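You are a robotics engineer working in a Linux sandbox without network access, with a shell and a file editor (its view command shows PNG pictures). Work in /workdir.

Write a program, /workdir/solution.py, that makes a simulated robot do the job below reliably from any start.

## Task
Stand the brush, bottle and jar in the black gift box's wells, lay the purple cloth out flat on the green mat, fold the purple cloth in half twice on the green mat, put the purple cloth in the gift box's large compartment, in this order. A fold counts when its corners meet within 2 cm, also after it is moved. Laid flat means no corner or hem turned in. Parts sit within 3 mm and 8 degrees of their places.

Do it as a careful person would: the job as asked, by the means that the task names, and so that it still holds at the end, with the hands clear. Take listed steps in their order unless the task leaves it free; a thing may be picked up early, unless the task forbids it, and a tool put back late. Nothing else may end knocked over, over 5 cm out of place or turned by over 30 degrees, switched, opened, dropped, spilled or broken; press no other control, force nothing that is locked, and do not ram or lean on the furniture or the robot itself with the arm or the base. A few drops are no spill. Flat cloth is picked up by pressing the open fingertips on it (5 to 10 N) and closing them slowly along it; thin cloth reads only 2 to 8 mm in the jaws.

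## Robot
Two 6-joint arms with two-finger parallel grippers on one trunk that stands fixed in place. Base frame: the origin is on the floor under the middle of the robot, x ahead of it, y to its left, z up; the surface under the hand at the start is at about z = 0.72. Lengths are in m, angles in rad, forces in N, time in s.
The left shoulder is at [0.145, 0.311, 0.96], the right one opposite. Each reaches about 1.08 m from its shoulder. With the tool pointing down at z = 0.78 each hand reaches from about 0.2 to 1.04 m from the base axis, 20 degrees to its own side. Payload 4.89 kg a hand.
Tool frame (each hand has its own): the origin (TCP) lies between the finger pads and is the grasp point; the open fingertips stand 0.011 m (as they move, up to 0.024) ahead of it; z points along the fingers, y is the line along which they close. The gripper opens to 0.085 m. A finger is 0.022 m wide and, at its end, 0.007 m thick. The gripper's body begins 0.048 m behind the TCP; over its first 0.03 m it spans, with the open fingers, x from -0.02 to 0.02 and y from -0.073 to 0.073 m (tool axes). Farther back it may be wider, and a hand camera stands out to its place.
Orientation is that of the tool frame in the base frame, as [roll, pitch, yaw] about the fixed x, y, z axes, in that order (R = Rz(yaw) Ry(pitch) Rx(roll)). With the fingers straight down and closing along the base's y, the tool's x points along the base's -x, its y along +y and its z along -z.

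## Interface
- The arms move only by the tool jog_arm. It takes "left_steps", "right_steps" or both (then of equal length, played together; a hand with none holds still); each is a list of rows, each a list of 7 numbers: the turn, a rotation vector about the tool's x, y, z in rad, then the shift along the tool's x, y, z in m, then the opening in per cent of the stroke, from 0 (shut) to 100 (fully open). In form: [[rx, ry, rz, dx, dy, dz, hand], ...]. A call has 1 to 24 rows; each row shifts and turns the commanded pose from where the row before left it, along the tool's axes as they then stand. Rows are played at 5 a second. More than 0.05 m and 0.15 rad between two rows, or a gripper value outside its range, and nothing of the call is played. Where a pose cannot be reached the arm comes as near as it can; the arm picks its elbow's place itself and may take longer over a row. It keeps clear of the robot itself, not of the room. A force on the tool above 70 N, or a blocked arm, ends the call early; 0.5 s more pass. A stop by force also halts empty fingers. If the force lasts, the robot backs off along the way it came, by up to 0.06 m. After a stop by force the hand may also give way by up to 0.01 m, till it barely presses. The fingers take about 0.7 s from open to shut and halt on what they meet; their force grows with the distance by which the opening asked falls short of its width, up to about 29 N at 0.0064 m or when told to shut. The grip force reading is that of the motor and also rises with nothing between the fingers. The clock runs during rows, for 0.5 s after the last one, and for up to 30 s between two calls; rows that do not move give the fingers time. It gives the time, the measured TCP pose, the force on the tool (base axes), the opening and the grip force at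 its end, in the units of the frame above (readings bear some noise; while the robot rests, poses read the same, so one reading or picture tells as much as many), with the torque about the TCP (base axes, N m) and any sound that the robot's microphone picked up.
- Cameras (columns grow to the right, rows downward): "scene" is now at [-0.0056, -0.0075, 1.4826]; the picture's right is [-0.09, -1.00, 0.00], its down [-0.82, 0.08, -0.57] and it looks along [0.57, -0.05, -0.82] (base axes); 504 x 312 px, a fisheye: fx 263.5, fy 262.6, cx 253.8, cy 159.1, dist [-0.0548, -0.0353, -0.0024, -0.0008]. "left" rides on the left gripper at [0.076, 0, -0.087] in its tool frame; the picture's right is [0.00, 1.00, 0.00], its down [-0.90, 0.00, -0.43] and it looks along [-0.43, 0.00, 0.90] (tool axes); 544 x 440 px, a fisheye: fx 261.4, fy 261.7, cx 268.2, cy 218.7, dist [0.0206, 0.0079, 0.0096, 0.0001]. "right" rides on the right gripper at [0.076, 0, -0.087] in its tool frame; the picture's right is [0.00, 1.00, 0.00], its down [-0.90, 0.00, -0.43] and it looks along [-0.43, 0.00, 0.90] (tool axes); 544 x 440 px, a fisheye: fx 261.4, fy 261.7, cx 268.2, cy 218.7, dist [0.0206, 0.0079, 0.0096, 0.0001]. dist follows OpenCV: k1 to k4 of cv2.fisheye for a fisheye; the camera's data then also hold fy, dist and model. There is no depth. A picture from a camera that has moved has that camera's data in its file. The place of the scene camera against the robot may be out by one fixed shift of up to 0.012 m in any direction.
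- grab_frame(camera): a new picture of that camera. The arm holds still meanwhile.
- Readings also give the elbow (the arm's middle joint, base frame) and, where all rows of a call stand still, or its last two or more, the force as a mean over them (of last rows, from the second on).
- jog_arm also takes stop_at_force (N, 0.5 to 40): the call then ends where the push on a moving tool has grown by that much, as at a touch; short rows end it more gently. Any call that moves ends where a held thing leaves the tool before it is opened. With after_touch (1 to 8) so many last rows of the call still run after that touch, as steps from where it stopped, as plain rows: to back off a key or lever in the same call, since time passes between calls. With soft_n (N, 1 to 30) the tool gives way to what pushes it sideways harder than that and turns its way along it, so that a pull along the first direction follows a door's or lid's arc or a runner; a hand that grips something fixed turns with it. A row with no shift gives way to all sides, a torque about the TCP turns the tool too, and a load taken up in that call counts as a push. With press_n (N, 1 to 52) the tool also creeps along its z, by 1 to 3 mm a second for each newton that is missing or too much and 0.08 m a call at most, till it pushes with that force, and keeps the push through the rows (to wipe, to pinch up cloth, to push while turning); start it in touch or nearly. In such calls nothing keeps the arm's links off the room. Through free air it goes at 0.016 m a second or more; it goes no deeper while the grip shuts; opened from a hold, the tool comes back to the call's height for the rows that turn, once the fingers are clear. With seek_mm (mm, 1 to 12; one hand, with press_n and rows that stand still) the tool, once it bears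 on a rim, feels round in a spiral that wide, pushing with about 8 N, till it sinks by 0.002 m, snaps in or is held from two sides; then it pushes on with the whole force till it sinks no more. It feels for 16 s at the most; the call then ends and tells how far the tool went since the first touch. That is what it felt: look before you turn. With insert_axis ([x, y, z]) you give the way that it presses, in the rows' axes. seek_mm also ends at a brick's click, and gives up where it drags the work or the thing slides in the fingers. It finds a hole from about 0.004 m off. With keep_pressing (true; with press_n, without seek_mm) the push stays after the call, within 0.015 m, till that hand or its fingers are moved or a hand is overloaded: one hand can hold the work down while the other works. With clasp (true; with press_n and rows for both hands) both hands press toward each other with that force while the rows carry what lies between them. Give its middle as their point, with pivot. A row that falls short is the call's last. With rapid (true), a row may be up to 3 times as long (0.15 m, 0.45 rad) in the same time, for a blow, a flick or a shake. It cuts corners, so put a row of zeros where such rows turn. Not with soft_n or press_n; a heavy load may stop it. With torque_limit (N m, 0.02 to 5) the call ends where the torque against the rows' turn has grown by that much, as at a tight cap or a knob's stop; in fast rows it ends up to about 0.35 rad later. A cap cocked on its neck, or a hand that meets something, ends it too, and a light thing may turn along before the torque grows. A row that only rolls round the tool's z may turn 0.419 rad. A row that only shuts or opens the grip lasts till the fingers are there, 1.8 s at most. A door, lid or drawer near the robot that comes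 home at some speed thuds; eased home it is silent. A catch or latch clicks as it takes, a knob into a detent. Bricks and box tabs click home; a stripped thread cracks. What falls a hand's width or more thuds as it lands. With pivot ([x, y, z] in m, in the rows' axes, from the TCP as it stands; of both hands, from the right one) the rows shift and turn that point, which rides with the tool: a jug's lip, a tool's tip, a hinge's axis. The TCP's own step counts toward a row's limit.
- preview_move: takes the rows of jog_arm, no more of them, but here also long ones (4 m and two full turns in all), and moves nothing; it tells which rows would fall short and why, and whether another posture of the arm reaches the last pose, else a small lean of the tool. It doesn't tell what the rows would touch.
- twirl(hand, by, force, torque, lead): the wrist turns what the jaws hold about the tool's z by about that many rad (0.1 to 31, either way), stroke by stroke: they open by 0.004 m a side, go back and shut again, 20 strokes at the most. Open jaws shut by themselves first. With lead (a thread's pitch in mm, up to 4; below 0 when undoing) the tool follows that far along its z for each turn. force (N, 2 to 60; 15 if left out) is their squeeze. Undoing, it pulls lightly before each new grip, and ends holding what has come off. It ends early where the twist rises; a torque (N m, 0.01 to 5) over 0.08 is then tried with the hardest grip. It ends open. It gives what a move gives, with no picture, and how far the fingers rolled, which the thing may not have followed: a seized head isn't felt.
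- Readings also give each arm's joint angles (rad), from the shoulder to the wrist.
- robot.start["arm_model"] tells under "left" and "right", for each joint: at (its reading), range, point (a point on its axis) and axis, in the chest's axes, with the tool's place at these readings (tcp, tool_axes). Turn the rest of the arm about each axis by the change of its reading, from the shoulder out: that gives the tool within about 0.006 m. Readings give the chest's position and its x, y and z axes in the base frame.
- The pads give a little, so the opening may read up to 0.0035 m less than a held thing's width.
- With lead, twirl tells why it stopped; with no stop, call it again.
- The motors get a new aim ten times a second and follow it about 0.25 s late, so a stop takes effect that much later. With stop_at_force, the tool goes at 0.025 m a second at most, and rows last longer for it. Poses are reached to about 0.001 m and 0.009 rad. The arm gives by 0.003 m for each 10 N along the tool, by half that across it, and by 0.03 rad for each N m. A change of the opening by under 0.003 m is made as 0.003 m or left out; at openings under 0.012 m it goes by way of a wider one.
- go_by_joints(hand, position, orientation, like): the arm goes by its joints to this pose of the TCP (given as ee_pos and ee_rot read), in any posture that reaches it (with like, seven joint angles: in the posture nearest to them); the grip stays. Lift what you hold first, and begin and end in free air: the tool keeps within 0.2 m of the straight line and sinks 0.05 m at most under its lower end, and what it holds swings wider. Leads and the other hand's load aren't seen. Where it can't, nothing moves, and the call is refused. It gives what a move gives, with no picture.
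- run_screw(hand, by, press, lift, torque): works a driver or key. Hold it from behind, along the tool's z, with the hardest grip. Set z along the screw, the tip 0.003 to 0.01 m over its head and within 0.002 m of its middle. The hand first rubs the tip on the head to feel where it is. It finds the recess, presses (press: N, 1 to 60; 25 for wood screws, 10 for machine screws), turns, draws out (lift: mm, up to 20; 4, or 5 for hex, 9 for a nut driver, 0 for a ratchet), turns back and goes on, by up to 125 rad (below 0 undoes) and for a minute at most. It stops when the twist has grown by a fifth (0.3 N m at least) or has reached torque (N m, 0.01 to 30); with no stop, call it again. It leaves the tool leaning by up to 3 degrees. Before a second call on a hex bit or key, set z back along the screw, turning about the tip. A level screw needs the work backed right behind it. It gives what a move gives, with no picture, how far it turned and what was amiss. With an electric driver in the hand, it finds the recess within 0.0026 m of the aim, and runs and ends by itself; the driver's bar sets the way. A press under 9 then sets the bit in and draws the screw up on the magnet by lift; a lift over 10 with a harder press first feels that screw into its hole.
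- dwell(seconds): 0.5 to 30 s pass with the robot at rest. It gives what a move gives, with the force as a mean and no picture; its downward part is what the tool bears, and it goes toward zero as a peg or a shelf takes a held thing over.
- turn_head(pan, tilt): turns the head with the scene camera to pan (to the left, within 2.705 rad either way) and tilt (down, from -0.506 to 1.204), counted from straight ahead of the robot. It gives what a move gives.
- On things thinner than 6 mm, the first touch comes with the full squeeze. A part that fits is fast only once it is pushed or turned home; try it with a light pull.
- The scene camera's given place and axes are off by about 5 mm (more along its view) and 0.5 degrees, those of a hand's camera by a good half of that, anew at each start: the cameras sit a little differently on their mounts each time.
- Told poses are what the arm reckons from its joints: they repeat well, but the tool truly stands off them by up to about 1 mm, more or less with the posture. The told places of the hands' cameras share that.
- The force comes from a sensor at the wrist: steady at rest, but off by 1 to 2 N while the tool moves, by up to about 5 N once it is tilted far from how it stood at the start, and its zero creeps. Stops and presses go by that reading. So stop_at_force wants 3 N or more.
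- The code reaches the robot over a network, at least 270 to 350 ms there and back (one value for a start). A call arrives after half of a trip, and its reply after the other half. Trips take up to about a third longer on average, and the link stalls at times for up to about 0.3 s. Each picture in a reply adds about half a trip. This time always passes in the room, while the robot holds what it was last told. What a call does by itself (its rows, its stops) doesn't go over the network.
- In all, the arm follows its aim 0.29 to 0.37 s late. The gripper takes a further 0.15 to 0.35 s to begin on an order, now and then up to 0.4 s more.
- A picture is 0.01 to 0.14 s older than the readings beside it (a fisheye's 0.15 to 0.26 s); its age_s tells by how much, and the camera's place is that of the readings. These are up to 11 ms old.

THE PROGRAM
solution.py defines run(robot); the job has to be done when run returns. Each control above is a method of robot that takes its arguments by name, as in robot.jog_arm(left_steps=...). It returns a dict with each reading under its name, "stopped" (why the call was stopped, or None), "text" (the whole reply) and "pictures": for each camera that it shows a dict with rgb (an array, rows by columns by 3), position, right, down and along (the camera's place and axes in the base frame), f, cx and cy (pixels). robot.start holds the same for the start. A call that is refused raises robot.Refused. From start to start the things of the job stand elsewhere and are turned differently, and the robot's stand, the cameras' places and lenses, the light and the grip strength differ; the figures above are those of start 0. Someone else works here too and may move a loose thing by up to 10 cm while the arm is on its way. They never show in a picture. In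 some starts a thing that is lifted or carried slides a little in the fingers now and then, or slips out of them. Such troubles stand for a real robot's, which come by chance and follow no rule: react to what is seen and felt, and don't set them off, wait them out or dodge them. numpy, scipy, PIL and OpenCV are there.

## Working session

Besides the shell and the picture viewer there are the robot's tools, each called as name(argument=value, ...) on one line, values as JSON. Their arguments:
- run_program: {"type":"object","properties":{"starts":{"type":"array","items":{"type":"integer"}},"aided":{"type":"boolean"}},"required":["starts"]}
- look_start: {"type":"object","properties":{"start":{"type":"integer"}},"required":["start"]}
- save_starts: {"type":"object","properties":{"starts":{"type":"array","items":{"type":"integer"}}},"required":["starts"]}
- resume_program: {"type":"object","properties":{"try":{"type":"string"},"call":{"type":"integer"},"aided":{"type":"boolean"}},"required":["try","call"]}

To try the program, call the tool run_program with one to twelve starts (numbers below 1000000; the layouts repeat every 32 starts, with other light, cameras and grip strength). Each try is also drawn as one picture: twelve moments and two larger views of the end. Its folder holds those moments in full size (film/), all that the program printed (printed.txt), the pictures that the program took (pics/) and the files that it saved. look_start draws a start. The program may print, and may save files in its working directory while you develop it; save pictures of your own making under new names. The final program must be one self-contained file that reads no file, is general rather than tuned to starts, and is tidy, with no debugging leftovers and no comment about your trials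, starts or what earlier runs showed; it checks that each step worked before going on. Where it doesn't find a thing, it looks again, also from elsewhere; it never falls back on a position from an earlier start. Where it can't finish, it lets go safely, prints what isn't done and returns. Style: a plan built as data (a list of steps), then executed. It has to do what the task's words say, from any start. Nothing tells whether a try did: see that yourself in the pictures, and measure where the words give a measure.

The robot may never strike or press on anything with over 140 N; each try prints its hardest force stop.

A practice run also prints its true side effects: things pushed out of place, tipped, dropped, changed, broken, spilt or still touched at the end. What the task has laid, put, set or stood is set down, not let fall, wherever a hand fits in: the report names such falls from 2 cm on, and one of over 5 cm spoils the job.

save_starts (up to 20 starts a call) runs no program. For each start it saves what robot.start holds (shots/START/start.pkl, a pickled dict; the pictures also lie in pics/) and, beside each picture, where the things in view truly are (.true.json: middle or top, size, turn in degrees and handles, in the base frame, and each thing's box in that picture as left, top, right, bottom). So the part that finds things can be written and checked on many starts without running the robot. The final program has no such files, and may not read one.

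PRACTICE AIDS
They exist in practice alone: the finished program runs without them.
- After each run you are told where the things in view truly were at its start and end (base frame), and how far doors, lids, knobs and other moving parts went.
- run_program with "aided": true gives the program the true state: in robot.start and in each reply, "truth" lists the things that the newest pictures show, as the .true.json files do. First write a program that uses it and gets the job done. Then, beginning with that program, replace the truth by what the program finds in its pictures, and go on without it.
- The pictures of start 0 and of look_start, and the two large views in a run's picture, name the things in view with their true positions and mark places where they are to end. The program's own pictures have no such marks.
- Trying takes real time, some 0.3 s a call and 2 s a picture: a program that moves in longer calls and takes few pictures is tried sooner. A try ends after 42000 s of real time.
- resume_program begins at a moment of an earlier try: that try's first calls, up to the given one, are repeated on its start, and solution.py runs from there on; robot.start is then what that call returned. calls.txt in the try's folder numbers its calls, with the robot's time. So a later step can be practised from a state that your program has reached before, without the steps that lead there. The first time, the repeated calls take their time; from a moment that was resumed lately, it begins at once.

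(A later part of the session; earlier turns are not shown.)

```bash
cd /workdir; cat dev/fold.py; cat dev/plan.py
```

```text
# ---------------------------------------------------------------- folding and stowing the cloth

class Spoilt(Trouble):
    """The cloth is out of shape, and has to be laid out afresh."""


# A hand has the packet's spine, `hang` from its hems and `aside` of its middle; it is turned so, and tipped by `tip` besides.
Hold = namedtuple("Hold", "hand hang aside turn tip")

# The fingers lead the packet one way to `finish`, on a floor so far above the table; they are turned so, and end tipped by `tip`.
Laying = namedtuple("Laying", "cost lead finish floor turn tip")


class Folder:
    """Folds the flat cloth twice and puts it in the box.

    Lifted by a ridge on the line of the fold, the cloth hangs doubled, and is laid down so. The fingers are
    tipped back as they lay it, for the cloth keeps a sharp bend.
    """

    def __init__(self, hands):
        self.hands, self.room, self.arms = hands, hands.room, hands.arms
        self.folds = []          # the sides of the cloth on which its folds lie
        self.hang = 0.132        # how far the cloth reaches from the fingers that hold its fold
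        self.tip = 0.0           # how far the fingers were tipped as they laid the last fold
        self.outline = None

    def second_fold_cost(self, middle, line):
        """How awkward it is to pinch the cloth, folded once, at both ends of a line; allowing for it to lie a little further off."""
        pinches = [Pinch(middle + 0.012 * unit(middle) + side * 0.05 * line, leftward(line), 0.05) for side in (1, -1)]
        left, right = sorted(pinches, key=lambda pinch: -pinch.place @ leftward(unit(middle)))
        return np.clip(self.hands.best_poses(dict(left=left, right=right))[0] - 0.65, 0, 9)

    def stowing_cost(self, middle, spine, tip):
        """How awkward it is to take the cloth, folded twice, by its spine."""
        ways = self.hands.pinch_poses(self.room.box_hand, Pinch(middle + 0.07 * spine, -spine, 0.04, tip=tip), 0.0, np.zeros(2))
        return min((cost for cost, _ in ways), default=3.0)

    def warping(self, places, height, turns, lead, tip):
        """How ill the arms can hold a ridge over these places, turned and tipped so."""
        turns = {hand: tipped(turn, lead, tip) for hand, turn in turns.items()}
        leg = {hand: self.hands.leaning(hand, xy, height, turns[hand], line=lead) for hand, xy in places.items()}
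        leans = [q[4:] - turns[hand][1:] for hand, q in leg.items()]
        return sum(4 * abs(lean @ leftward(lead)) + 1.5 * max(lean @ lead, 0) for lean in leans) + self.hands.awkward(leg, leftward(lead))

    def best_laying(self, places, turns, width, run, most, sequel):
        """Where the hands are to end as they lay the held cloth down, the way to lead it, their tip, and its middle's place.

        `sequel` tells how well that suits the step that follows.
        """
        room, options, best = self.room, [], (np.inf,)
        between, obstacles = np.mean(list(places.values()), 0), room.obstacles()
        for side, *offset in itertools.product((1, -1), np.linspace(-0.132, 0.132, 12), np.linspace(-0.14, 0.14, 11)):
            lead, spot = side * leftward(unit(places["left"] - between)), room.spot(*offset)
            inside = room.within_mat(spot + [a * SIDE / 4 * lead + b * width / 2 * leftward(lead) for a in (1, -1) for b in (1, -1)])
            free = free_from(obstacles, spot - lead * run / 2, lead, (SIDE / 4 + 0.02 + run / 2, width / 2))
            cost = 25 * max(0.03 - inside, 0) + 200 * max(0.012 - inside, 0) + 40 * max(0.03 - free, 0) + 0.5 * length(spot - room.HANDY * room.out)
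            options += [(cost + 1.5 * (most - tip), lead, tip, spot) for tip in {most, most / 2, 0.0}]
        for cost, lead, tip, spot in sorted(options, key=lambda each: each[0]):
            ends = {hand: xy + spot + lead * (self.hang - SIDE / 4) - between for hand, xy in places.items()}
            for weight, back, height, share in ((0.8, 0.0, 0.003, 1), (0.7, self.hang + run + 0.02, self.hang + 0.03, 0), (0.4, -0.05, 0.03, 1)):
                if cost < best[0] - 0.05:
                    cost += weight * self.warping({hand: xy - back * lead for hand, xy in ends.items()}, height, turns, lead, share * tip)
            cost += sequel(spot, lead, tip) if cost < best[0] - 0.05 else 0.0
            if cost < best[0] - 0.05:
                best = (cost, ends, lead, tip, spot)
        DBG.log("     laying", round(best[0], 2), "lead", best[2], "tip", best[3], "at", best[4])  # dbg
        return best[1:]

    def hem_reaches(self, hand):
        """How far the cloth is seen to reach to either side of the ridge that the hands hold."""
        view, here = self.arms.look(hand), self.hands.fingertips(hand)[:2]
        inward, steps = unit(self.hands.fingertips(OTHER[hand])[:2] - here), np.arange(0.09, 0.175, 0.001)
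        lines = here + np.arange(0, 0.045, 0.005)[:, None, None] * inward
        reaches = []
        for side in (1, -1):
            points = at_height(lines + side * steps[:, None] * leftward(inward), TABLE + 0.004)
            shown = view.shows(points)[:, 25:60].all(1)
            if shown.any():
                reaches.append(steps[0] + 0.001 * np.median((view.sample(purpleness(view), points) > -0.2).sum(1)[shown]))
        return reaches

    def take_fold(self, outline, pinches, how, thickness, slack):
        """Pinch up a ridge on the line of the fold; see that it is thick enough, and that as much cloth lies to either side of it."""
        hands = self.hands
        DBG.log("     take fold", pinches["left"].opening, tuple(how), round(hands.best_poses(pinches)[0], 2))  # dbg
        hands.pinch(pinches, outline, how=how)
        reaches = np.array([reach for hand in HANDS for reach in self.hem_reaches(hand)] or [self.hang])
        DBG.rel("pinched", self.arms, HANDS, pinches["left"].inward, True); DBG.log("     reaches", (reaches * 1000).round())  # dbg
        thinnest, askew = min(map(self.arms.opening, HANDS)), np.ptp(reaches) > slack or not 0.105 < reaches.mean() < 0.148
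        if askew or thinnest < thickness:
            hands.unpinch({hand: pinch.inward for hand, pinch in pinches.items()}, 0.06, 0.0)
            raise Spoilt(f"the ridge is {1000 * thinnest:.1f} mm thick, and the hems lie {np.round(1000 * reaches)} mm from it")
        self.hang = reaches.mean() - 0.002

    def lay_doubled(self, width, run, low, most, sequel):
        """Lift the cloth by the ridge that the hands hold, and lay it on the mat with that fold ahead.

        Its hems are first drawn along for `run`, which takes the slack out of the lower layer.
        """
        arms, hands, hang = self.arms, self.hands, self.hang
        places, turns = {hand: hands.fingertips(hand)[:2] for hand in HANDS}, {hand: arms.pose(hand)[3:] for hand in HANDS}
        ends, lead, tip, hands.seen_at = self.best_laying(places, turns, width, run, most, sequel)
        low = max(0.002, low - 0.007 * np.sin(tip))
        path = [(hang + run + 0.02, hang + 0.03), (hang + run, hang), (hang + 0.55 * run, hang - 0.009, 0.2 * tip),
                (hang + 0.05 * run, hang - 0.02, 0.5 * tip), (0.65 * hang, 0.55 * hang, 0.9 * tip), (0.043, 0.03, tip),
                (0.022, low + 0.002, tip), (0.0, low, tip)]
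        lifted, legs = hands.legs(places, turns, lead, [(0.0, hang + 0.03)], line=lead), hands.legs(ends, turns, lead, path, line=lead)
        hands.carry(lifted + legs[:1], step=0.025, rest=3)
        DBG.rel("hanging", arms, HANDS, lead, True)  # dbg
        hands.carry(legs[1:], step=0.025)
        DBG.rel("carried", arms, HANDS, lead, True); DBG.log("       lean", [(arms.pose(hand)[4:] @ np.c_[lead, leftward(lead)]).round(2) for hand in HANDS], [hands.fingertips(hand).round(4) for hand in HANDS])  # dbg
        self.folds, self.tip = self.folds + [lead], tip

    def look_folded(self, z=TABLE):
        count = len(self.folds)
        self.outline = self.hands.find(0.32 - 0.06 * count, turns=(-1.2, 1.2), z=z + 0.0025 * count)
        DBG.state("folded%d" % count, self.room, self.outline, 0.23 - 0.05 * count); DBG.folded(count, self.folds[-1])  # dbg

    def sizes(self):
        """The folded cloth's size across its last fold and along it."""
        return np.array([length(np.subtract(*self.outline.halving(way))) for way in (self.folds[-1], leftward(self.folds[-1]))])

    def look_at_half(self):
        """See that the halves of the cloth, folded once, lie on each other."""
        self.look_folded()
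        across, along = self.sizes()
        if not (0.135 < across < 0.162 and 0.275 < along < 0.31):
            raise Spoilt("the first fold is askew")

    def untidiness(self):
        """How far the layers of the cloth, folded twice, are seen to be out of line."""
        return max(1.3 * self.outline.raggedness(), *np.abs(self.sizes() - 0.1445))

    def expect_tidy(self, within):
        DBG.log("     untidy", round(self.untidiness(), 4), within)  # dbg
        if self.untidiness() > within:
            raise Spoilt("the corners of the purple cloth do not meet")

    def fold_once(self, attempt):
        """Fold the cloth so that its less even corners come to lie underneath, where the next fold hems them in."""
        room, hands = self.room, self.hands
        self.folds, outline = [], hands.find()
        DBG.state("flat", room, outline, 0.18)  # dbg
        if outline.flaw() > (0.013 if attempt else 0.024) or room.within_mat(outline.points) < 0:
            raise Spoilt("the purple cloth no longer lies flat on the mat")
        uneven = outline.gaps + 0.8 * hands.corner_heights(outline)

        def sequel(middle, lead, tip):
            return self.second_fold_cost(middle, lead) + 60 * (uneven[outline.outward @ lead < 0].max() - uneven.min())
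        self.take_fold(outline, hands.ridge_pinches(*outline.halving(room.out)), Nip(7, 0.026, 0.0045 / (1 + attempt)), 0.0, 0.014)
        self.lay_doubled(SIDE, 0.09, 0.004, 0.68, sequel)
        hands.let_go(HANDS, 0.014, 0.04 * self.folds[0], 0.003)
        self.look_at_half()

    def fold_again(self, attempt):
        hands = self.hands
        if len(self.folds) != 1:
            raise Spoilt("the second fold was broken off")
        if attempt:
            self.look_at_half()
        (hems, spine), ends = self.outline.halving(self.folds[0]), sorted(self.outline.corners, key=lambda corner: corner @ self.folds[0])[2:]
        along = unit(ends[1] - ends[0])
        pinches = hands.ridge_pinches(hems + along * ((spine - hems) @ along), spine, (0.026, 0.012), 0.045)
        try:
            self.take_fold(self.outline, pinches, Nip(12, 0.022, 0.0084), 0.0022, 0.03)
        except Missed:
            raise Spoilt("the fingers missed the purple cloth, and may have shifted its upper layer") from None
        self.lay_doubled(SIDE / 2, 0.125, 0.006, 0.6, self.stowing_cost)
        hands.let_go(HANDS, 0.02, 0.004 * self.folds[1])
        self.look_folded()
        self.expect_tidy(0.025)
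        DBG.closeup("fold2", hands, self.outline.middle - 0.05 * sum(self.folds), 0.07)  # dbg

    def take_spine(self, hand, attempt):
        """Take the packet by its spine, the outer finger sliding under it; where that keeps failing, from above."""
        arms, hands = self.arms, self.hands
        if attempt:
            self.look_folded()
            self.expect_tidy(0.025)
        hems, edge = self.outline.halving(self.folds[1])
        spine = self.folds[1] = unit(edge - hems)
        inset, tip, how = (0.003, self.tip, Nip(0, 0.0, 0.002)) if attempt < 2 else (0.025, 0.11, Nip(5))
        place = hems + (np.clip(length(edge - hems), 0.144, 0.155) - inset) * spine
        hands.pinch({hand: Pinch(place, -spine, 0.04, 0.02, 0.0, tip)}, self.outline, how=how)
        DBG.rel("pinched3", arms, [hand], spine, True)  # dbg
        if arms.opening(hand) < 0.00255:
            hands.carry([{hand: shifted(arms.pose(hand), z=-0.012)}])
            hands.let_go([hand], 0.02)
            raise Spoilt("the inner layer of the purple cloth does not reach its fold")
        offset, held = hands.fingertips(hand)[:2] - hems, tipped(arms.pose(hand)[3:], spine, -tip)
        return Hold(hand, offset @ spine, offset @ leftward(spine), held, tip)

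    def laying(self, hold, middle, floor, lead, margin, most):
        """The least awkward way to lay the packet with its hems `margin` behind `middle`, and how awkward that is."""
        arms, hands, hand, obstacles, options = self.arms, self.hands, hold.hand, self.room.obstacles(), []
        turn = bearing(lead) - bearing(self.folds[1])
        finish = middle + (hold.hang - margin) * lead + hold.aside * leftward(lead)
        held = np.append(arms.unwound(hand, pose(finish, TABLE, hold.turn[0] + turn))[3], turned(UP * turn)[:2, :2] @ hold.turn[1:])
        first = hands.reaching(hand, finish - 0.22 * lead, 0.16, held, line=lead)
        for tip in np.linspace(0, most, 4):
            last = hands.leaning(hand, finish, floor + 0.005, tipped(held, lead, tip), line=lead)
            free = min(arms.clear_of(hand, shifted(last, z=z), opening, obstacles) for opening, z in ((0.0, 0.0), (0.02, 0.002)))
            askew = [abs((q[4:] - held[1:]) @ leftward(lead)) for q in (first, last)]
            cost = length(first[4:]) + 2 * askew[0] + 3 * askew[1] + max(last[4:] @ lead, -most) + 0.01 * tip + 10 * margin \
                + 0.2 * abs(held[0] - hold.turn[0]) + 2 * max(arms.twist(hand, last) - 2.5, 0) + 200 * max(0.004 - free, 0)
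            options.append(Laying(cost, lead, finish, floor, held, tip))
        return min(options, key=lambda laying: laying.cost)

    def lay_packet(self, hold, laying, path):
        """Let the packet hang, and lay it down along a path of (way still to go, height, share of the tip)."""
        arms, hands, hand, hang, lead = self.arms, self.hands, hold.hand, hold.hang, laying.lead
        DBG.log("     stowing", hand, np.round([laying.cost, laying.tip, hang], 3), lead)  # dbg
        lifted = hands.legs({hand: hands.fingertips(hand)[:2]}, {hand: hold.turn}, self.folds[1],
                            [(0.3 * hang, 0.7 * hang, 0.3 * hold.tip), (0.5 * hang, hang + 0.02), (0.5 * hang, path[0][1])])
        low = 0.007 * (1 - np.sin(laying.tip))
        path = [(back, laying.floor + height, share * laying.tip) for back, height, share in path + [(0.018, low + 0.005, 1.0), (0.0, low, 1.0)]]
        legs = hands.legs({hand: laying.finish}, {hand: laying.turn}, lead, path, line=lead)
        self.folds = [turned(UP * (bearing(lead) - bearing(self.folds[1])))[:2, :2] @ fold for fold in self.folds]
        try:
            hands.carry(lifted + legs[:1], step=0.025, rest=2)
            DBG.rel("hanging3", arms, [hand], lead, True)  # dbg
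            hands.draw_out(legs[1:])
        except Trouble as trouble:
            raise Spoilt(trouble) from None
        DBG.rel("carried3", arms, [hand], lead, True)  # dbg
        hands.seen_at, self.tip = laying.finish - 0.06 * lead, laying.tip
        hands.let_go([hand], max(arms.opening(hand) + 0.011, 0.014), 0.002 * lead, 0.002)
        self.look_folded(TABLE + laying.floor)

    def even_up(self, attempt):
        """Let the packet hang by its spine, which draws its layers level, and lay it on the mat again."""
        for _ in range(2):
            hold = self.take_spine(self.room.handiest(self.outline.middle), attempt)
            laying, hang = self.laying(hold, self.outline.middle, 0.0, self.folds[1], SIDE / 4, 0.6), hold.hang
            self.lay_packet(hold, laying, [(hang + 0.145, hang + 0.04, 0.0), (hang + 0.145, hang + 0.025, 0.0), (hang + 0.125, hang, 0.0),
                                           (hang + 0.07, hang - 0.009, 0.2), (hang + 0.006, hang - 0.02, 0.5), (0.65 * hang, 0.55 * hang, 0.9),
                                           (0.043, 0.03, 1.0)])
            DBG.closeup("settled", self.hands, self.outline.middle - 0.05 * sum(self.folds), 0.07)  # dbg
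            self.expect_tidy(0.025)
            if self.untidiness() < 0.009:
                break
        self.expect_tidy(0.0135)
        if not self.room.within_mat(self.outline.points) > 0:
            raise Spoilt("the folded cloth does not lie on the mat")

    def stow(self, attempt):
        """Lay the packet in the compartment, drawing its hems in over the rim so that none gets tucked under."""
        room = self.room
        hand = min(HANDS, key=lambda hand: max(self.arms.stretch(hand, pose(xy, TABLE + 0.05)) for xy in (room.box.place, self.outline.middle)))
        room.find_box(hand)
        hold, home = self.take_spine(hand, attempt), room.box(COMPARTMENT)
        leads = [heading(bearing(room.box.axes[:, 0]) + quarter * np.pi / 2) for quarter in (-1, 0, 1)]
        laying = min((self.laying(hold, home[:2], home[2] - TABLE, lead, margin, 0.45) for lead in leads for margin in (0.069, 0.078)),
                     key=lambda laying: laying.cost)
        hang, rim = hold.hang, (laying.finish - home[:2]) @ laying.lead + COMPARTMENT_SIDE / 2
        self.lay_packet(hold, laying, [(rim + 0.07, hang + 0.11, 0.0), (rim + 0.07, hang + 0.025, 0.0), (rim + 0.055, hang - 0.005, 0.0),
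                                       (rim + 0.015, hang - 0.022, 0.3), (rim - 0.047, 0.105, 0.6), (rim - 0.077, 0.078, 1.0),
                                       (rim - 0.092, 0.05, 1.0), (0.048, 0.032, 1.0)])
        DBG.log("off lead/left", ((self.outline.middle - home[:2]) @ np.c_[laying.lead, leftward(laying.lead)] * 1000).round()); DBG.closeup("stowed", self.hands, self.outline.middle - 0.04 * sum(self.folds), 0.125)  # dbg
        self.expect_tidy(0.0135)
        if np.abs((room.box.inverse()(at_height(self.outline.points, home[2])) - COMPARTMENT)[:, :2]).max() > COMPARTMENT_SIDE / 2 + 0.005:
            raise Spoilt("the purple cloth does not lie wholly in the compartment")

# ---------------------------------------------------------------- the plan

# `action` is told how often it has just failed. `put_down` frees the hands after a failure.
# Where the step cannot be done or spoils the work, the plan is taken up again at the aim `afresh`.
Step = namedtuple("Step", "aim action tries put_down afresh", defaults=[None])

LAY_OUT = "lay the purple cloth out flat on the green mat"

# Besides the checks that fail, a poor picture can leave a fit with nothing to work on.
MISHAPS = (Trouble, LookupError, ValueError, cv2.error)


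def make_plan(room):
    fitter, hands = Fitter(room), Pincher(room)
    spreader, folder = Spreader(hands), Folder(hands)
    DBG.folder = folder  # dbg
    return [
        Step("find the green mat and the gift box", room.survey, 4, fitter.put_down),
        Step("calibrate the hands' cameras", room.calibrate, 4, fitter.put_down),
        *(Step(f"stand the {part.name} in its well", functools.partial(fitter.stand, part), 10, fitter.put_down) for part in PARTS),
        Step(LAY_OUT, spreader.lay_flat, 3, spreader.put_down),
        Step("fold the purple cloth in half", folder.fold_once, 4, spreader.put_down, LAY_OUT),
        Step("fold the purple cloth in half again", folder.fold_again, 4, spreader.put_down, LAY_OUT),
        Step("even up the layers of the purple cloth", folder.even_up, 4, spreader.put_down, LAY_OUT),
        Step("put the purple cloth in the large compartment", folder.stow, 4, spreader.put_down, LAY_OUT),
        Step("see that the parts still stand in their wells", fitter.review, 4, fitter.put_down),
    ]


def carry_out(plan, room):
    """Take the steps in order, trying again or going back after a failure; returns the aims that were not reached."""
    aims, index, attempt = [step.aim for step in plan], 0, 0
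    while index < len(plan):
        step = plan[index]
        try:
            DBG.log("STEP", step.aim, attempt, "real", round(time.time() - DBG.t0))  # dbg
            step.action(attempt)
            room.report(f"{step.aim}: done")
            index, attempt = index + 1, 0
        except MISHAPS as trouble:
            room.report(f"{step.aim}: {trouble}")
            DBG.log("TROUBLE", trouble)  # dbg
            with contextlib.suppress(*MISHAPS):
                step.put_down()
            if isinstance(trouble, Stuck):
                room.park()
            attempt += 1
            worn_out = isinstance(trouble, Spoilt) or attempt == step.tries
            if worn_out and step.afresh and room.has_time():
                index, attempt = aims.index(step.afresh), 0
            elif worn_out and step.aim.startswith("stand"): index, attempt = index + 1, 0  # dbg
            elif worn_out:
                break
    return aims[index:]


def run(robot):
    room = Workplace(robot)
    DBG.arms = room.arms; DBG.note(robot.start)  # dbg
    undone = carry_out(make_plan(room), room)
    room.park()
    room.report("Not done: " + "; ".join(undone) if undone else "The job is done.")
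```

```bash
cd /workdir; cat dev/room.py
```

```text
# ---------------------------------------------------------------- the workplace

def free_from(obstacles, middle, way, half):
    """How far the obstacles keep from an oblong round `middle`, with its first side along `way`."""
    return (np.abs((obstacles[:, :2] - middle) @ np.transpose([way, leftward(way)])) - half).max(1).min()


class Workplace:
    """What is known of the table, and the ways of looking at it."""

    HIGH = TABLE + 0.38      # over everything on and beside the table
    LOW = TABLE + 0.14       # over everything on the box's board
    HANDY = 0.55             # how far ahead of the robot both hands work best
    TABLE_END = 0.745        # from the mat's middle, past the box; tall furniture stands beyond
    PATIENCE = 3000          # the time after which the cloth is not laid out any more

    def __init__(self, robot):
        self.arms = Arms(robot)
        self.mat = self.box = self.board = self.box_hand = None
        self.parts, self.filled = {}, set()
        self.dice = np.random.default_rng(0)

    @property
    def middle(self):
        """How far out from the mat's middle both hands work best."""
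        return self.HANDY - self.mat @ self.out

    def has_time(self):
        return self.arms.readings["t"] < self.PATIENCE

    def report(self, news):
        print(f"{self.arms.readings['t']:5.0f} s  {news}")

    def spot(self, out, along):
        """The place so far out from the mat's middle, and so far along toward the box."""
        return self.mat + out * self.out + along * self.to_box

    def parking(self, hand):
        """Where a hand waits: high up before its shoulder, and well aside of the mat."""
        aside = self.arms.shoulder[hand][1]
        if self.box_hand:
            aside = max(aside, self.spot(self.middle, 0.5 if hand == self.box_hand else -0.45)[1], key=lambda y: y * aside)
        return pose((0.5, aside), self.HIGH + 0.08)

    def route(self, hand, q, aside):
        """A way to q over everything on the table; it rises and sinks so far `aside`, toward the arm's own side."""
        arms, now = self.arms, self.arms.pose(hand)
        z = max(q[2], self.HIGH if length(now[:2] - q[:2]) > 0.33 or now[2] > self.HIGH else self.LOW)
        if not aside:
            return [arms.drawn_in(hand, arms.raised(hand, z)), arms.drawn_in(hand, shifted(q, z=z - q[2])), q]
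        side = np.array([0.0, np.copysign(aside, arms.shoulder[hand][1])])
        ends = [shifted(each, z=max(self.LOW - each[2], 0.0)) for each in (now, q)]
        first, last = (shifted(each, side * (each[2] < self.HIGH)) for each in ends)
        over = [arms.drawn_in(hand, shifted(each, z=max(z - each[2], 0.0))) for each in (first, last)]
        return [ends[0], first, *over, last, ends[1], q]

    def best_routes(self, *choices):
        """The routes, to one of these choices of {hand: pose}, that keep the arms well apart with the least detour."""
        options = []
        for aside, poses in itertools.product((0.0, 0.12, 0.22), choices):
            routes = {hand: self.route(hand, q, aside) for hand, q in poses.items()}
            options.append((min(self.arms.least_gap(routes), 0.025) - 0.04 * aside, routes))
            if options[-1][0] > 0.02:
                break
        return max(options, key=lambda each: each[0])[1]

    def bring(self, poses, grip=None, staying=()):
        """Take hands to their poses, clear of each other; park any other that is not `staying`."""
        arms, parked = self.arms, {hand: self.parking(hand) for hand in HANDS if hand not in staying}
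        parkers = {hand: q for hand, q in parked.items() if hand not in poses and length(arms.pose(hand) - q) > 0.03}
        if parkers and poses and arms.least_gap({hand: self.route(hand, q, 0.0) for hand, q in {**poses, **parkers}.items()}) < 0.03:
            arms.move(self.best_routes(parkers, parked), rest=2)
            parkers = {}
        if poses or parkers:
            arms.move(self.best_routes({**poses, **parkers}), None if grip is None else dict.fromkeys(poses, grip), rest=2)

    def park(self):
        """Take both hands out of the way; one after the other where they hinder each other."""
        arms = self.arms
        try:
            return self.bring({})
        except Stuck:
            pass
        for aside in (0.22, 0.0, 0.12):
            for hand in sorted(HANDS, key=lambda hand: arms.place(hand)[0]):
                with contextlib.suppress(Trouble):
                    arms.move({hand: self.route(hand, self.parking(hand), aside)})

    def crowding(self, hand, q):
        """How deep the arm would come into the room beside the table, or into the other arm's, with the hand at q."""
        points = self.arms.links(hand, q)
        beyond = (points[:, :2] - self.mat) @ self.to_box - self.TABLE_END + 0.08
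        return max(0.0, np.minimum(beyond, self.HIGH - points[:, 2]).max(), 0.38 - length(q[:2] - self.arms.shoulder[OTHER[hand]][:2]))

    def handiest(self, xy):
        """The hand that works at xy with the least strain."""
        def strain(hand):
            q = pose(xy, TABLE + 0.05)
            return self.arms.stretch(hand, q) + 1.5 * self.crowding(hand, self.arms.within_reach(hand, q))
        return min(HANDS, key=strain)

    def views_of(self, hand, xy, z, turns):
        """Pictures with the hand above xy and its wrist turned several ways."""
        arms = self.arms
        ahead = arms.azimuth(hand, xy)
        turns = sorted(turns, reverse=bool(arms.pose(hand)[3] > ahead))
        views = []
        for turn in turns:
            self.bring({hand: pose(xy, z, ahead + turn)}, arms.grip[hand] if arms.squeeze(hand) > 3 else STROKE)
            views.append(arms.look(hand))
        return views

    def head_views(self, pans=(0.45, -0.45, 0.0), tilt=0.92):
        self.park()
        views = []
        for pan in pans:
            self.arms.call("turn_head", pan=pan, tilt=tilt)
            views.append(self.arms.look("scene"))
        return views

    def survey(self, attempt):
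        """Find the mat, the box and its board with the head's camera."""
        views = self.head_views(np.array([0.45, -0.45, 0.0]) * (1 + 0.5 * attempt), 0.92 + 0.15 * (-1) ** attempt * attempt)
        corners = mat_corners(views)
        if corners is None:
            raise Trouble("the green mat is not in sight")
        self.mat = corners.mean(0)
        score, self.box = max((box_roughly(view, self.mat, 0.6) for view in views), key=lambda found: found[0])
        if score < 0.5:
            raise Trouble("the gift box is not in sight")
        self.board = board_edge(views, self.box.place)
        ways = [unit(side) for side in corners - np.roll(corners, 1, 0)]
        self.to_box = max(ways, key=lambda way: way @ (self.box.place[:2] - self.mat))
        self.out = max(leftward(self.to_box), -leftward(self.to_box), key=lambda way: way[0])
        self.left = leftward(self.out)
        self.box_hand = "left" if self.to_box @ self.left > 0 else "right"
        DBG.log("mat", self.mat, "out", self.out, "box", score, self.box.place)  # dbg

    def calibrate(self, attempt):
        """Measure how each hand's camera sits on its mount, and its colour cast, from views of the mat; then the mat."""
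        arms, corrected = self.arms, []
        for hand in HANDS:
            offset = self.mat - arms.shoulder[hand][:2]
            centre = self.mat - unit(offset) * np.clip(length(offset) - 0.65, -0.06, 0.12)
            arms.mount[hand], arms.tinge[hand], views = np.zeros(6), (0.0, 0.0), []
            for turn, aside, height in ((-2.0, 0.07, 0.28), (0.0, -0.07, 0.28), (2.0, 0.07, 0.28), (2.2, -0.05, 0.14),
                                        (0.7, 0.06, 0.14), (-0.7, -0.06, 0.14), (-2.2, 0.0, 0.14)):
                xy = centre + aside * leftward(unit(offset))
                views += self.views_of(hand, xy, TABLE + height + 0.01 * attempt, [turn])
            error = mount_error(views, centre)
            DBG.log("mount", hand, error * 1000)  # dbg
            if length(error[:3]) > 0.016 or length(error[3:]) > 0.035:
                raise Trouble(f"the {hand} camera's views of the mat do not agree")
            arms.mount[hand], arms.tinge[hand] = error, colour_cast(views)
            DBG.log("tinge", np.round(arms.tinge[hand], 2))  # dbg
            corrected += [view.remounted(error) for view in views[:3]]
        corners = mat_corners(corrected)
        if corners is not None and length(corners.mean(0) - self.mat) < 0.03:
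            self.mat = corners.mean(0)

    def spot_box(self, hand, attempt):
        """Roughly where the box has gone, as seen from high above it or else by the head."""
        views = self.head_views() if attempt % 2 else self.views_of(hand, self.box.place[:2], self.HIGH, [0.75 * attempt])
        score, box = max((box_roughly(view, self.box.place, 0.17) for view in views), key=lambda found: found[0])
        DBG.log("spot box", score, box.place)  # dbg
        return box if score > 0.4 else self.box

    def find_box(self, hand):
        """Measure where the box stands now, looking wider for it if it has gone from its place."""
        guess = self.box
        for attempt in range(4):
            views = self.views_of(hand, guess((0.09, 0.0, 0.0))[:2], self.LOW + 0.01, (-1.57, 0.0, 1.57))
            box, share = box_nearby(views, guess, self.filled)
            DBG.box(box, share)  # dbg
            if share > 0.55 and length(box.place - guess.place) < 0.03:
                for part in PARTS:
                    if part.well in self.filled:
                        self.parts[part.name] = box * self.box.inverse() * self.parts[part.name]
                self.box = box
                return views
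            guess = box if share > 0.55 else self.spot_box(hand, attempt)
        raise Trouble("the gift box could not be measured")

    def find_part(self, part):
        """Find roughly where a part is, with ever wider looks."""
        known = self.parts.get(part.name)
        centre = self.box.place[:2] if known is None else known.place[:2]
        away = unit(centre - self.arms.shoulder[self.handiest(centre)][:2])
        for xy in (centre, centre + 0.15 * away, (centre + self.mat) / 2, centre - 0.15 * away):
            views = self.views_of(self.handiest(xy), xy, self.HIGH - 0.03, (-2.0, 0.0, 2.0))
            for each in PARTS:
                if each is part or each.name not in self.parts:
                    frame, overlap = spot_part(each, views, xy, 0.42)
                    DBG.part("spot", each, frame, overlap)  # dbg
                    if overlap > 0.45:
                        self.parts[each.name] = frame
                    elif each is part:
                        self.parts.pop(part.name, None)
            if part.name in self.parts:
                return
        raise Trouble(f"the {part.name} is not in sight")

    def measure_part(self, part, hand):
        """Measure a part from close by; False if it is not near where it was last seen."""
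        for _ in range(3):
            xy = self.parts[part.name](UP * part.height / 2)[:2]
            views = self.views_of(hand, xy, self.LOW, (-1.57, 0.0, 1.57))
            frame, overlap = spot_part(part, views, xy, 0.14)
            if overlap > 0.45:
                frame, overlap = part_closely(part, views, frame, (1.5, 0.8))
            DBG.part("measure", part, frame, overlap)  # dbg
            if overlap <= 0.45:
                return False
            self.parts[part.name] = frame
            if length(frame(UP * part.height / 2)[:2] - xy) < 0.025 and overlap > 0.58:
                return True
        return False

    def floor(self, xy):
        """How far above the table the fingertips would come to bear at xy."""
        inside = (np.abs(self.box.inverse()(at_height(xy, TABLE))[:2]) < BOX[:2] / 2).all()
        return self.box(COMPARTMENT)[2] - TABLE if inside else 0.0

    def obstacles(self, but=None):
        """Points on the box, the parts and the board; for work on a part, without that part and the board."""
        rim = oblong(BOX[:2] - BOX_WALL, 0.004)[0]
        clouds = [self.box(at_height(rim, z)) for z in (BOX[2], BOX[2] - 0.012)] + [self.board] * (but is None)
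        for part in PARTS:
            if part is not but and part.name in self.parts:
                points = np.vstack([piece.points for piece in part.pieces])
                if not part.round:
                    points = at_height(oblong((part.width, 0.1), 0.005)[0], part.height)
                clouds.append(self.parts[part.name](points))
        return np.vstack(clouds)

    def within_mat(self, points):
        """How far the points keep within the mat's edges."""
        return (MAT / 2 - np.abs((points - self.mat) @ np.transpose([self.out, self.to_box]))).min()
```

```bash
cd /workdir; cat t/mockf.py; cat t/mockrun.py; head -20 runs/031_start208/log.txt | cut -c1-200; sed -n 88,100p runs/031_start202/log.txt | cut -c1-200
```

```text
"""mock run of the final (stripped) build"""
import sys, time, traceback, types, os
src=open('/workdir/t/mock.py').read()
src=src.replace("def truth_of(s):","import time, traceback, types\nDBG=types.SimpleNamespace(); V={}; variant=lambda n:{}\ndef truth_of(s):",1)
exec(compile(src,'mock.py','exec'))
import sys
sys.argv=sys.argv[:1]
exec(open('/workdir/t/mockf.py').read())
T,r,room=setup(3)
r2=Mock(3); 
W=Workplace.__init__
def init(s,robot): W(s,robot); robot.arms=s.arms
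Workplace.__init__=init
run(r2)
   0.0 STEP find the green mat and the gift box 0 real 0
  11.0 mat [ 0.758 -0.41 ] out [ 1. -0.] box 0.7391484379768372 [ 0.713 -0.015  0.728]
  11.0 STEP calibrate the hands' cameras 0 real 36
  53.1 mount left [ 2.5493  2.2624  2.1205 -2.4741 -1.1414  5.1341]
  53.1 tinge [-0.02 -0.02]
  92.6 mount right [ 2.1393  0.1538  1.3295 -2.8181  5.1903 -4.5872]
  92.6 tinge [ 0.01 -0.03]
  92.6 STEP spot 0 real 248
 111.7 spot brush 0.95 [-0.7 -0.6 -1.7] 4 0
 111.7 spot bottle 0.72 [-0.4 -0.6 -1.1] 0 0
 111.7 spot jar 0.88 [ 0.4 -1.3 -4.7] 0 0
 126.3 box 0.99 [-0.7 -0.3 -0. ] -0.5 tilt 0.0
 126.3 STEP lay the purple cloth out flat on the green mat 0 real 329
 151.0      best hem 3.7 idle 0 None
 151.0 heap v 28 open 0.3 top 52 sides [107 158 211 153] dg [249  86] [[-181, -334, 2], [-288, -337, 1], [-404, -444, 1], [-312, -254, 1]]
 151.0      seen 0.31 [132 267 155 205] gaps [16 12 14 34] [40 29 14 34] flaw 159.9
 165.0      press (7, 0.085, 0.0) [('right', [1.8, 1.6, 6.7], [-0.03, 0.04, 0.01], 0.0052, 0.01)]
 166.6      nip [('right', [-1.1, 0.0, -0.0], 0.0096, 20.5)]
 183.7 kite v 29 open 0.36 top 43 sides [210 144 143 195] dg [338  47] [[-218, -250, 22], [-242, -42, 2], [-173, 84, 1], [-198, -57, 4]]
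 183.7      seen 0.36 [116 192 136 119] gaps [-118 -181   32   42] [ 2 -6 34 42] flaw 176.0
 575.4      bunched ['right'] [0.002, 0.0043]
 581.2 SHORT {'right': (array([ 0.662, -0.359,  0.805, -0.739,  0.006, -0.001]), array([ 0.664, -0.358,  0.811, -0.739,  0.006, -0.001]))} 0.08 []
 585.6      unpinch [('left', array([ 0.3, -0.6,  2.4]), np.float64(0.0034))]
 598.4      best hem 2.67 idle 0 (-1.16, array([-1.,  0.]), np.float64(2.33))
 598.4 hem v 70 open 0.38 top 43 sides [134 237 219 216] dg [283  85] [[-45, -94, 21], [-175, -66, 1], [-148, 169, 9], [-249, -25, 3]]
 598.4      seen 0.37 [276 223 362 124] gaps [-124   10  226   30] [ -4  10 226  30] flaw 225.8
 616.7      press (7, 0.085, 0.0) [('left', [1.4, -0.6, 6.3], [-0.06, -0.07, -0.01], 0.0027, 0.0036), ('right', [0.5, -1.3, 7.5], [-0.2, -0.02, -0.06], 0.0056, 0.0069)]
 618.9      nip [('left', [0.98, 0.03, 0.04], 0.0023, 30.8), ('right', [0.2, -0.24, -0.05], 0.0023, 31.1)]
 618.9 TROUBLE the arms would get in each other's way
 635.5 heap v 71 open 0.36 top 51 sides [134 234 223 196] dg [247  69] [[-61, -59, 30], [-192, -57, 1], [-146, 172, 6], [-252, -24, 3]]
 635.5      seen 0.35 [208  50 210  26] gaps [  3 -26  18 -49] [56 -3 46 -1] flaw 266.4
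 651.0      press (7, 0.085, 0.0) [('right', [1.6, 0.3, 6.4], [-0.1, -0.12, -0.05], 0.0047, 0.0023)]
 652.5      nip [('right', [-0.34, -0.0, 0.0], 0.0023, 30.8)]
```

```bash
cd /workdir; cat dev/dbg.py; cat dev/e24.py; cat dev/mk.sh dev/build.py; ls t
```

```text
import time, os, pickle, traceback
class _Dbg:
    def __init__(self):
        self.f = open('log.txt', 'w'); self.n = 0; self.arms = None; self.truth = {}; self.t0 = time.time(); self.views = 0
        os.makedirs('d', exist_ok=True)
    def now(self):
        return self.arms.readings['t'] if self.arms else 0
    def log(self, *a):
        with np.printoptions(precision=4, suppress=True, linewidth=200):
            print('%6.1f' % self.now(), *a, file=self.f, flush=True)
    def note(self, r):
        for t in r.get('truth') or []:
            self.truth[t['name']] = t
    def saw(self, arms, cam, view):
        self.arms = arms; self.note(arms.readings); self.views += 1
        view.id = self.views; view.cam = cam; self.last = view
        if self.keep: pickle.dump(dict(view={k: v for k, v in view.__dict__.items()}, truth=dict(self.truth), readings={k: v for k, v in arms.readings.items() if k not in ('pictures', 'truth', 'text', 'arm_model')}), open('d/v%03d.pkl' % self.views, 'wb'))
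    def corners(self):
        t = self.truth.get('purple cloth')
        return None if t is None else np.array(t['own_corners'])
    def cloth(self, tag):
        t = self.truth.get('purple cloth')
        if t:
            c = np.array(t['own_corners'])
            self.log(tag, 'TRUE open', t['lies_open'], 'top', t['top_z'], 'sides', np.linalg.norm(c - np.roll(c, -1, 0), axis=1).round(3), t['own_corners'], {k: v for k, v in t.items() if k not in ('name','centre','corners','own_corners','lies_open','top_z','box')})
    def pic(self, tag, view, centre, half=0.27, marks=(), outline=None, z=0.722, size=360):
        ch = Chart(centre, half, 2 * half / size, z)
        im = view.sample(view.rgb, ch.points).copy()
        P = lambda p: tuple(int(round(x)) for x in ch.cells(p[:2]))
        if outline is not None:
            for p in outline[::3]: cv2.circle(im, P(p), 0, (255, 255, 255), -1)
        c = self.corners()
        if c is not None:
            for p in c: cv2.circle(im, P(p), 4, (255, 255, 0), 1)
        for p in marks: cv2.drawMarker(im, P(p), (255, 0, 0), cv2.MARKER_CROSS, 9, 1)
        im = np.ascontiguousarray(im.transpose(1, 0, 2)[::-1, ::-1])
        self.save(tag, im)
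    def save(self, tag, im):
        self.n += 1
        cv2.imwrite('d/%03d_%s.png' % (self.n, tag), im[..., ::-1])
    NAMES = {'brush': 'velvet brush', 'bottle': 'cleaner bottle', 'jar': 'stylus gel jar'}
    def box(self, box, share):
        t = self.truth.get('black gift box')
        self.log('box', round(share, 2), t and ((box.place - t['centre'] + UP * 0.015) * 1000).round(1), t and round(np.degrees(wrap(bearing(box.axes[:, 0]) - np.radians(t['yaw']))), 1), 'tilt', round(np.degrees(box.tilt()), 1))
    def part(self, tag, part, frame, overlap):
        t = self.truth.get(self.NAMES[part.name])
        self.log(tag, part.name, round(overlap, 2), frame and t and ((frame(UP * part.height / 2) - t['centre']) * 1000).round(1), frame and round(np.degrees(frame.tilt())), t and t['tilt'])
    def inhand(self, tag, fitter, part, hand, held):
        v = fitter.arms.look(hand); t = self.truth.get(self.NAMES[part.name]); tool = fitter.arms.frame(hand)
        want = tool * held.inverse(); f, o = part_closely(part, [v], want, (3, 1.5, 0.8)); m = UP * part.height / 2
        self.log('  inhand', tag, 'v', v.id, 'true', t and ((t['centre'] - want(m)) @ tool.axes * 1000).round(1), t and t['tilt'], 'seen', ((f(m) - want(m)) @ tool.axes * 1000).round(1), round(o, 2), 'open', fitter.arms.opening(hand))
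        self.save(tag + part.name, v.rgb[100:380, 130:410])
    def seat(self, part):
        t, b = self.truth.get(self.NAMES[part.name]), self.truth.get('black gift box')
        if t and b:
            self.log('  TRUE seat', part.name, ((np.array(t['centre']) - b['centre'] + UP * (0.015 - part.height / 2)) @ turned(UP * np.radians(b['yaw'])) * 1000).round(1), 'tilt', t['tilt'], 'box', b['centre'], b['yaw'])
    def state(self, tag, room, outline=None, half=0.22, marks=()):
        """true corners in the table's frame (out, to_box, height), mm"""
        t = self.truth.get('purple cloth')
        if t:
            c = np.array(t['own_corners']); r = np.c_[(c[:, :2] - room.mat) @ room.out, (c[:, :2] - room.mat) @ room.to_box, c[:, 2] - TABLE]
            self.log(tag, 'v', self.views, 'open', t['lies_open'], 'top', round((t['top_z'] - TABLE) * 1000), 'sides', (np.linalg.norm(c - np.roll(c, -1, 0), axis=1) * 1000).round().astype(int), 'dg', (np.linalg.norm(c[:2] - c[2:], axis=1) * 1000).round().astype(int), (r * 1000).round().astype(int).tolist())
        if outline is not None:
            self.log('     seen', round(outline.share, 2), (outline.sides * 1000).round().astype(int), 'gaps', (outline.gaps * 1000).round().astype(int), (outline.faults * 1000).round().astype(int), 'flaw', round(outline.flaw() * 1000, 1))
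            self.pic(tag, self.last, outline.centre, half, marks, None)
    def heights(self, outline, heights):
        c = self.corners()
        if c is None: return
        c = c[[np.linalg.norm(c[:, :2] - p, axis=1).argmin() for p in outline.corners]]
        self.log('     heights v', self.views, (heights * 1000).round(), 'true', ((c[:, 2] - TABLE) * 1000).round(), 'gaps', (outline.gaps * 1000).round(), 'true', (((outline.corners - c[:, :2]) * outline.outward).sum(1) * 1000).round())
    def held(self, tag, arms, hands, way, pic=False):
        """true corners against the fingertips (along way, leftward, up), mm"""
        self.truth.pop('purple cloth', None); v = arms.look(hands[0])
        if self.corners() is None: arms.look('scene')
        c = self.corners()
        if c is None: return
        for h in hands:
            d = c - arms.frame(h)(UP * 0.024); near = np.argsort(np.linalg.norm(d, axis=1))[:2 if len(hands) == 2 else 4]
            self.log('    ', tag, h, 'opening', arms.opening(h), (np.c_[d[near, :2] @ way, d[near, :2] @ leftward(way), d[near, 2]] * 1000).round().astype(int).tolist())
        if pic: self.save(tag, v.rgb[60:400, 100:440])
    def rel(self, tag, arms, hands, way, pic=False):
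        """all true corners against the middle of the fingertips (along way, leftward, up), mm"""
        self.truth.pop('purple cloth', None); v = arms.look(hands[0])
        if self.corners() is None: arms.look('scene')
        c = self.corners()
        if c is None: return
        d = c - np.mean([arms.frame(h)(UP * 0.024) for h in hands], 0)
        self.log('    ', tag, 'v', v.id, [arms.opening(h) for h in hands], (np.c_[d[:, :2] @ way, d[:, :2] @ leftward(way), d[:, 2]] * 1000).round().astype(int).tolist())
        if pic: self.save(tag, v.rgb[20:420, 40:504])
    first = 0.0; packet = False; keep = False
    def closeup(self, tag, hands, xy, height):
        hands.watch(hands.room.handiest(xy), xy, height, (-1.3, 1.3)); self.log('     closeup', tag, 'v', self.views)
    def folded(self, times, way):
        c = self.corners()
        if c is None: return 0.0
        R = np.c_[way, leftward(way)]
        if times == 1:
            pairs = min(([(0, 1), (3, 2)], [(0, 3), (1, 2)]), key=lambda ps: sum(length(c[a] - c[b]) for a, b in ps))
            self.log('FOLDED1', [(round(length(c[a] - c[b]) * 1000), (np.append((c[a] - c[b])[:2] @ R, (c[a] - c[b])[2]) * 1000).round().astype(int).tolist()) for a, b in pairs])
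            return max(length(c[a] - c[b]) for a, b in pairs)
        else:
            self.log('FOLDED2', round(np.linalg.norm(c[:, None] - c, axis=2).max() * 1000), (np.c_[(c - c.mean(0))[:, :2] @ R, c[:, 2] - TABLE] * 1000).round().astype(int).tolist())
DBG = _Dbg()
START = int(os.getcwd().split('start')[-1]) if 'start' in os.getcwd() else 0



ORDER = [200, 202, 203, 204, 205, 206, 209, 210, 201, 208, 211, 188]
K = ORDER.index(START) if START in ORDER else 0
CAP = 6300
V = {}


def variant(k):
    return {}


def stow_path(name, hang, rim):
    A = [(hang + 0.056, hang + 0.06, 0.0), (hang + 0.056, hang + 0.025, 0.0), (hang + 0.011, hang, 0.3), (hang - 0.024, 0.75 * hang, 0.7), (0.048, 0.032, 1.0)]
    B = [(rim + 0.035, hang + 0.06, 0.0), (rim + 0.035, hang + 0.025, 0.0), (rim + 0.02, hang - 0.004, 0.0), (rim - 0.03, hang - 0.008, 0.3), (rim - 0.073, 0.113, 0.7),
         (rim - 0.099, 0.083, 1.0), (rim - 0.11, 0.056, 1.0), (0.04, 0.032, 1.0)]
    C = [(rim + 0.07, hang + 0.06, 0.0), (rim + 0.07, hang + 0.025, 0.0), (rim + 0.055, hang - 0.005, 0.0), (rim + 0.015, hang - 0.022, 0.3), (rim - 0.047, 0.105, 0.6),
         (rim - 0.077, 0.078, 1.0), (rim - 0.092, 0.05, 1.0), (0.048, 0.032, 1.0)]
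    D = [(rim + 0.09, hang + 0.06, 0.0), (rim + 0.09, hang + 0.025, 0.0), (rim + 0.075, hang - 0.005, 0.0), (rim + 0.04, hang - 0.025, 0.3), (rim - 0.01, 0.08, 0.8),
         (rim - 0.05, 0.05, 1.0), (0.08, 0.036, 1.0), (0.045, 0.028, 1.0)]
    return dict(A=A, B=B, C=C, D=D)[name]


def real():
    return time.time() - DBG.t0


def experiment(room, plan):
    F = DBG.folder
    hands, arms, lay = F.hands, F.arms, F.lay_packet
    call = arms.call

    def timed_call(control, **arguments):
        if real() > CAP:
            raise SystemExit("time")
        return call(control, **arguments)
    arms.call = timed_call
    room.has_time = lambda: True

    def measure(tag, hand, lead):
        DBG.truth.pop('purple cloth', None)
        v = arms.look(hand)
        if DBG.corners() is None:
            arms.look("scene")
        c = DBG.corners()
        if c is not None:
            d = c - room.box(COMPARTMENT)
            DBG.log("LAID", tag, "v", v.id, round(np.linalg.norm(c[:, None] - c, axis=2).max() * 1000), "top", round(1000 * (DBG.truth['purple cloth']['top_z'] - room.box(COMPARTMENT)[2])),
                    (np.c_[d[:, :2] @ lead, d[:, :2] @ leftward(lead), d[:, 2]] * 1000).round().astype(int).tolist(), arms.opening(hand), DBG.truth.get('black gift box', {}).get('centre'))
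        DBG.save("laid" + tag, v.rgb[20:420])

    def trials(hold, laying, path):
        if not laying.floor:
            return lay(hold, laying, path)
        DBG.keep = True
        rim = (laying.finish - room.box(COMPARTMENT)[:2]) @ laying.lead + COMPARTMENT_SIDE / 2
        order = ["CADBDCBADBCD", "DBCACDBCADBC", "BDACBCDABDCD"][K % 3]
        for k in range(60):
            name, last = order[k % 12], real() > CAP - 330
            steps = stow_path(name, hold.hang, rim)
            if k == 0:
                steps[0] = (steps[0][0], hold.hang + 0.11, 0.0)
            if not last:
                hands.let_go, F.look_folded = (lambda *a, **k: None), (lambda *a, **k: None)
            try:
                lay(hold, laying, steps)
            finally:
                hands.__dict__.pop("let_go", None); F.__dict__.pop("look_folded", None)
            measure(name + "final" * last, hold.hand, laying.lead)
            if last:
                DBG.log("untidy", F.untidiness())
                DBG.closeup("stowed", hands, F.outline.middle - 0.04 * sum(F.folds), 0.125)
                raise SystemExit("done")
            hold = hold._replace(turn=laying.turn, tip=laying.tip)
    F.lay_packet = trials
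    plan = [step for step in plan if not step.aim.startswith("even up")]
    if K >= 9:
        plan = [step for step in plan if not step.aim.startswith("stand")]
        plan.insert(2, Step("spot", lambda attempt: (room.find_part(PARTS[0]), room.find_box(room.handiest(room.box.place[:2]))), 3, lambda: None))
    return plan


def run(robot):
    room = Workplace(robot)
    try:
        DBG.arms = room.arms; DBG.note(robot.start)
        plan = make_plan(room)
        if robot.start.get("truth"):
            plan = experiment(room, plan)
        DBG.log("undone", carry_out(plan, room))
        room.park()
    except (Trouble, SystemExit) as t:
        DBG.log('END', t)
    except Exception:
        DBG.log(traceback.format_exc()); print('crash')
    DBG.log('real', time.time() - DBG.t0)
#!/bin/sh
cd /workdir && cat dev/core.py dev/dbg.py dev/things.py dev/sheet.py dev/arms.py dev/room.py dev/parts.py dev/pinch.py dev/cloth.py dev/fold.py dev/plan.py dev/$1.py > solution.py && python -m pyflakes solution.py 2>/dev/null | head; python -c "import ast;ast.parse(open('/workdir/solution.py').read())"
"""build the final program: python dev/build.py [out]"""
import ast, re, sys
parts = "core things sheet arms room parts pinch cloth fold plan".split()
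DOC = '''"""Packs a gift box: stands a brush, a bottle and a jar in its wells, then lays a cloth out flat on a mat,
folds it in half twice and lays it in the large compartment.

The job is a list of steps (make_plan), which carry_out works through. Each step looks before it acts,
checks what it has done, and raises Trouble where it has to be taken up again.
"""
'''
texts = []
for p in parts:
    lines = [l for l in open(f'/workdir/dev/{p}.py').read().split('\n') if not l.rstrip().endswith('# dbg')]
    texts.append('\n'.join(lines).strip('\n'))
src = DOC + '\n\n\n'.join(texts) + '\n'
src = re.sub(r'\n{4,}', '\n\n\n', src)
ast.parse(src)
open(sys.argv[1] if len(sys.argv) > 1 else '/workdir/solution.py', 'w').write(src)
print(len(src.split('\n')), 'lines')
a1.py
apex.py
bd.py
bl.py
blunt.py
box3.py
bx.py
c1.py
c2.py
c3.py
c4.py
c5.py
col.py
corn.py
creep.py
crop.py
cu.py
cz.py
dc.py
ed27.py
ed30.py
ed31.py
ed32.py
ed33.py
err.pkl
flat.py
g1.py
g2.py
g3.py
g4.py
g5.py
g6.py
g7.py
g8.py
g9.py
geo.py
guard.py
guard2.py
h1.py
hem.py
hm.py
inl.py
j.py
l19.py
lay.py
lay2.py
lint.py
m2.py
mock.py
mockf.py
mockrun.py
mockx.py
outl.pkl
p1.py
pl.py
plans.py
prof.py
pv.py
reach.py
s179.py
score.py
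seat.py
seat2.py
shear.py
short.py
sides.py
sub.py
top.py
tr.py
trans.py
v1.py
v2.py
v3.py
v4.py
v5.py
w1.py
w2.py
w3.py
wb.py
wells.py
z.py
zoom.py
```

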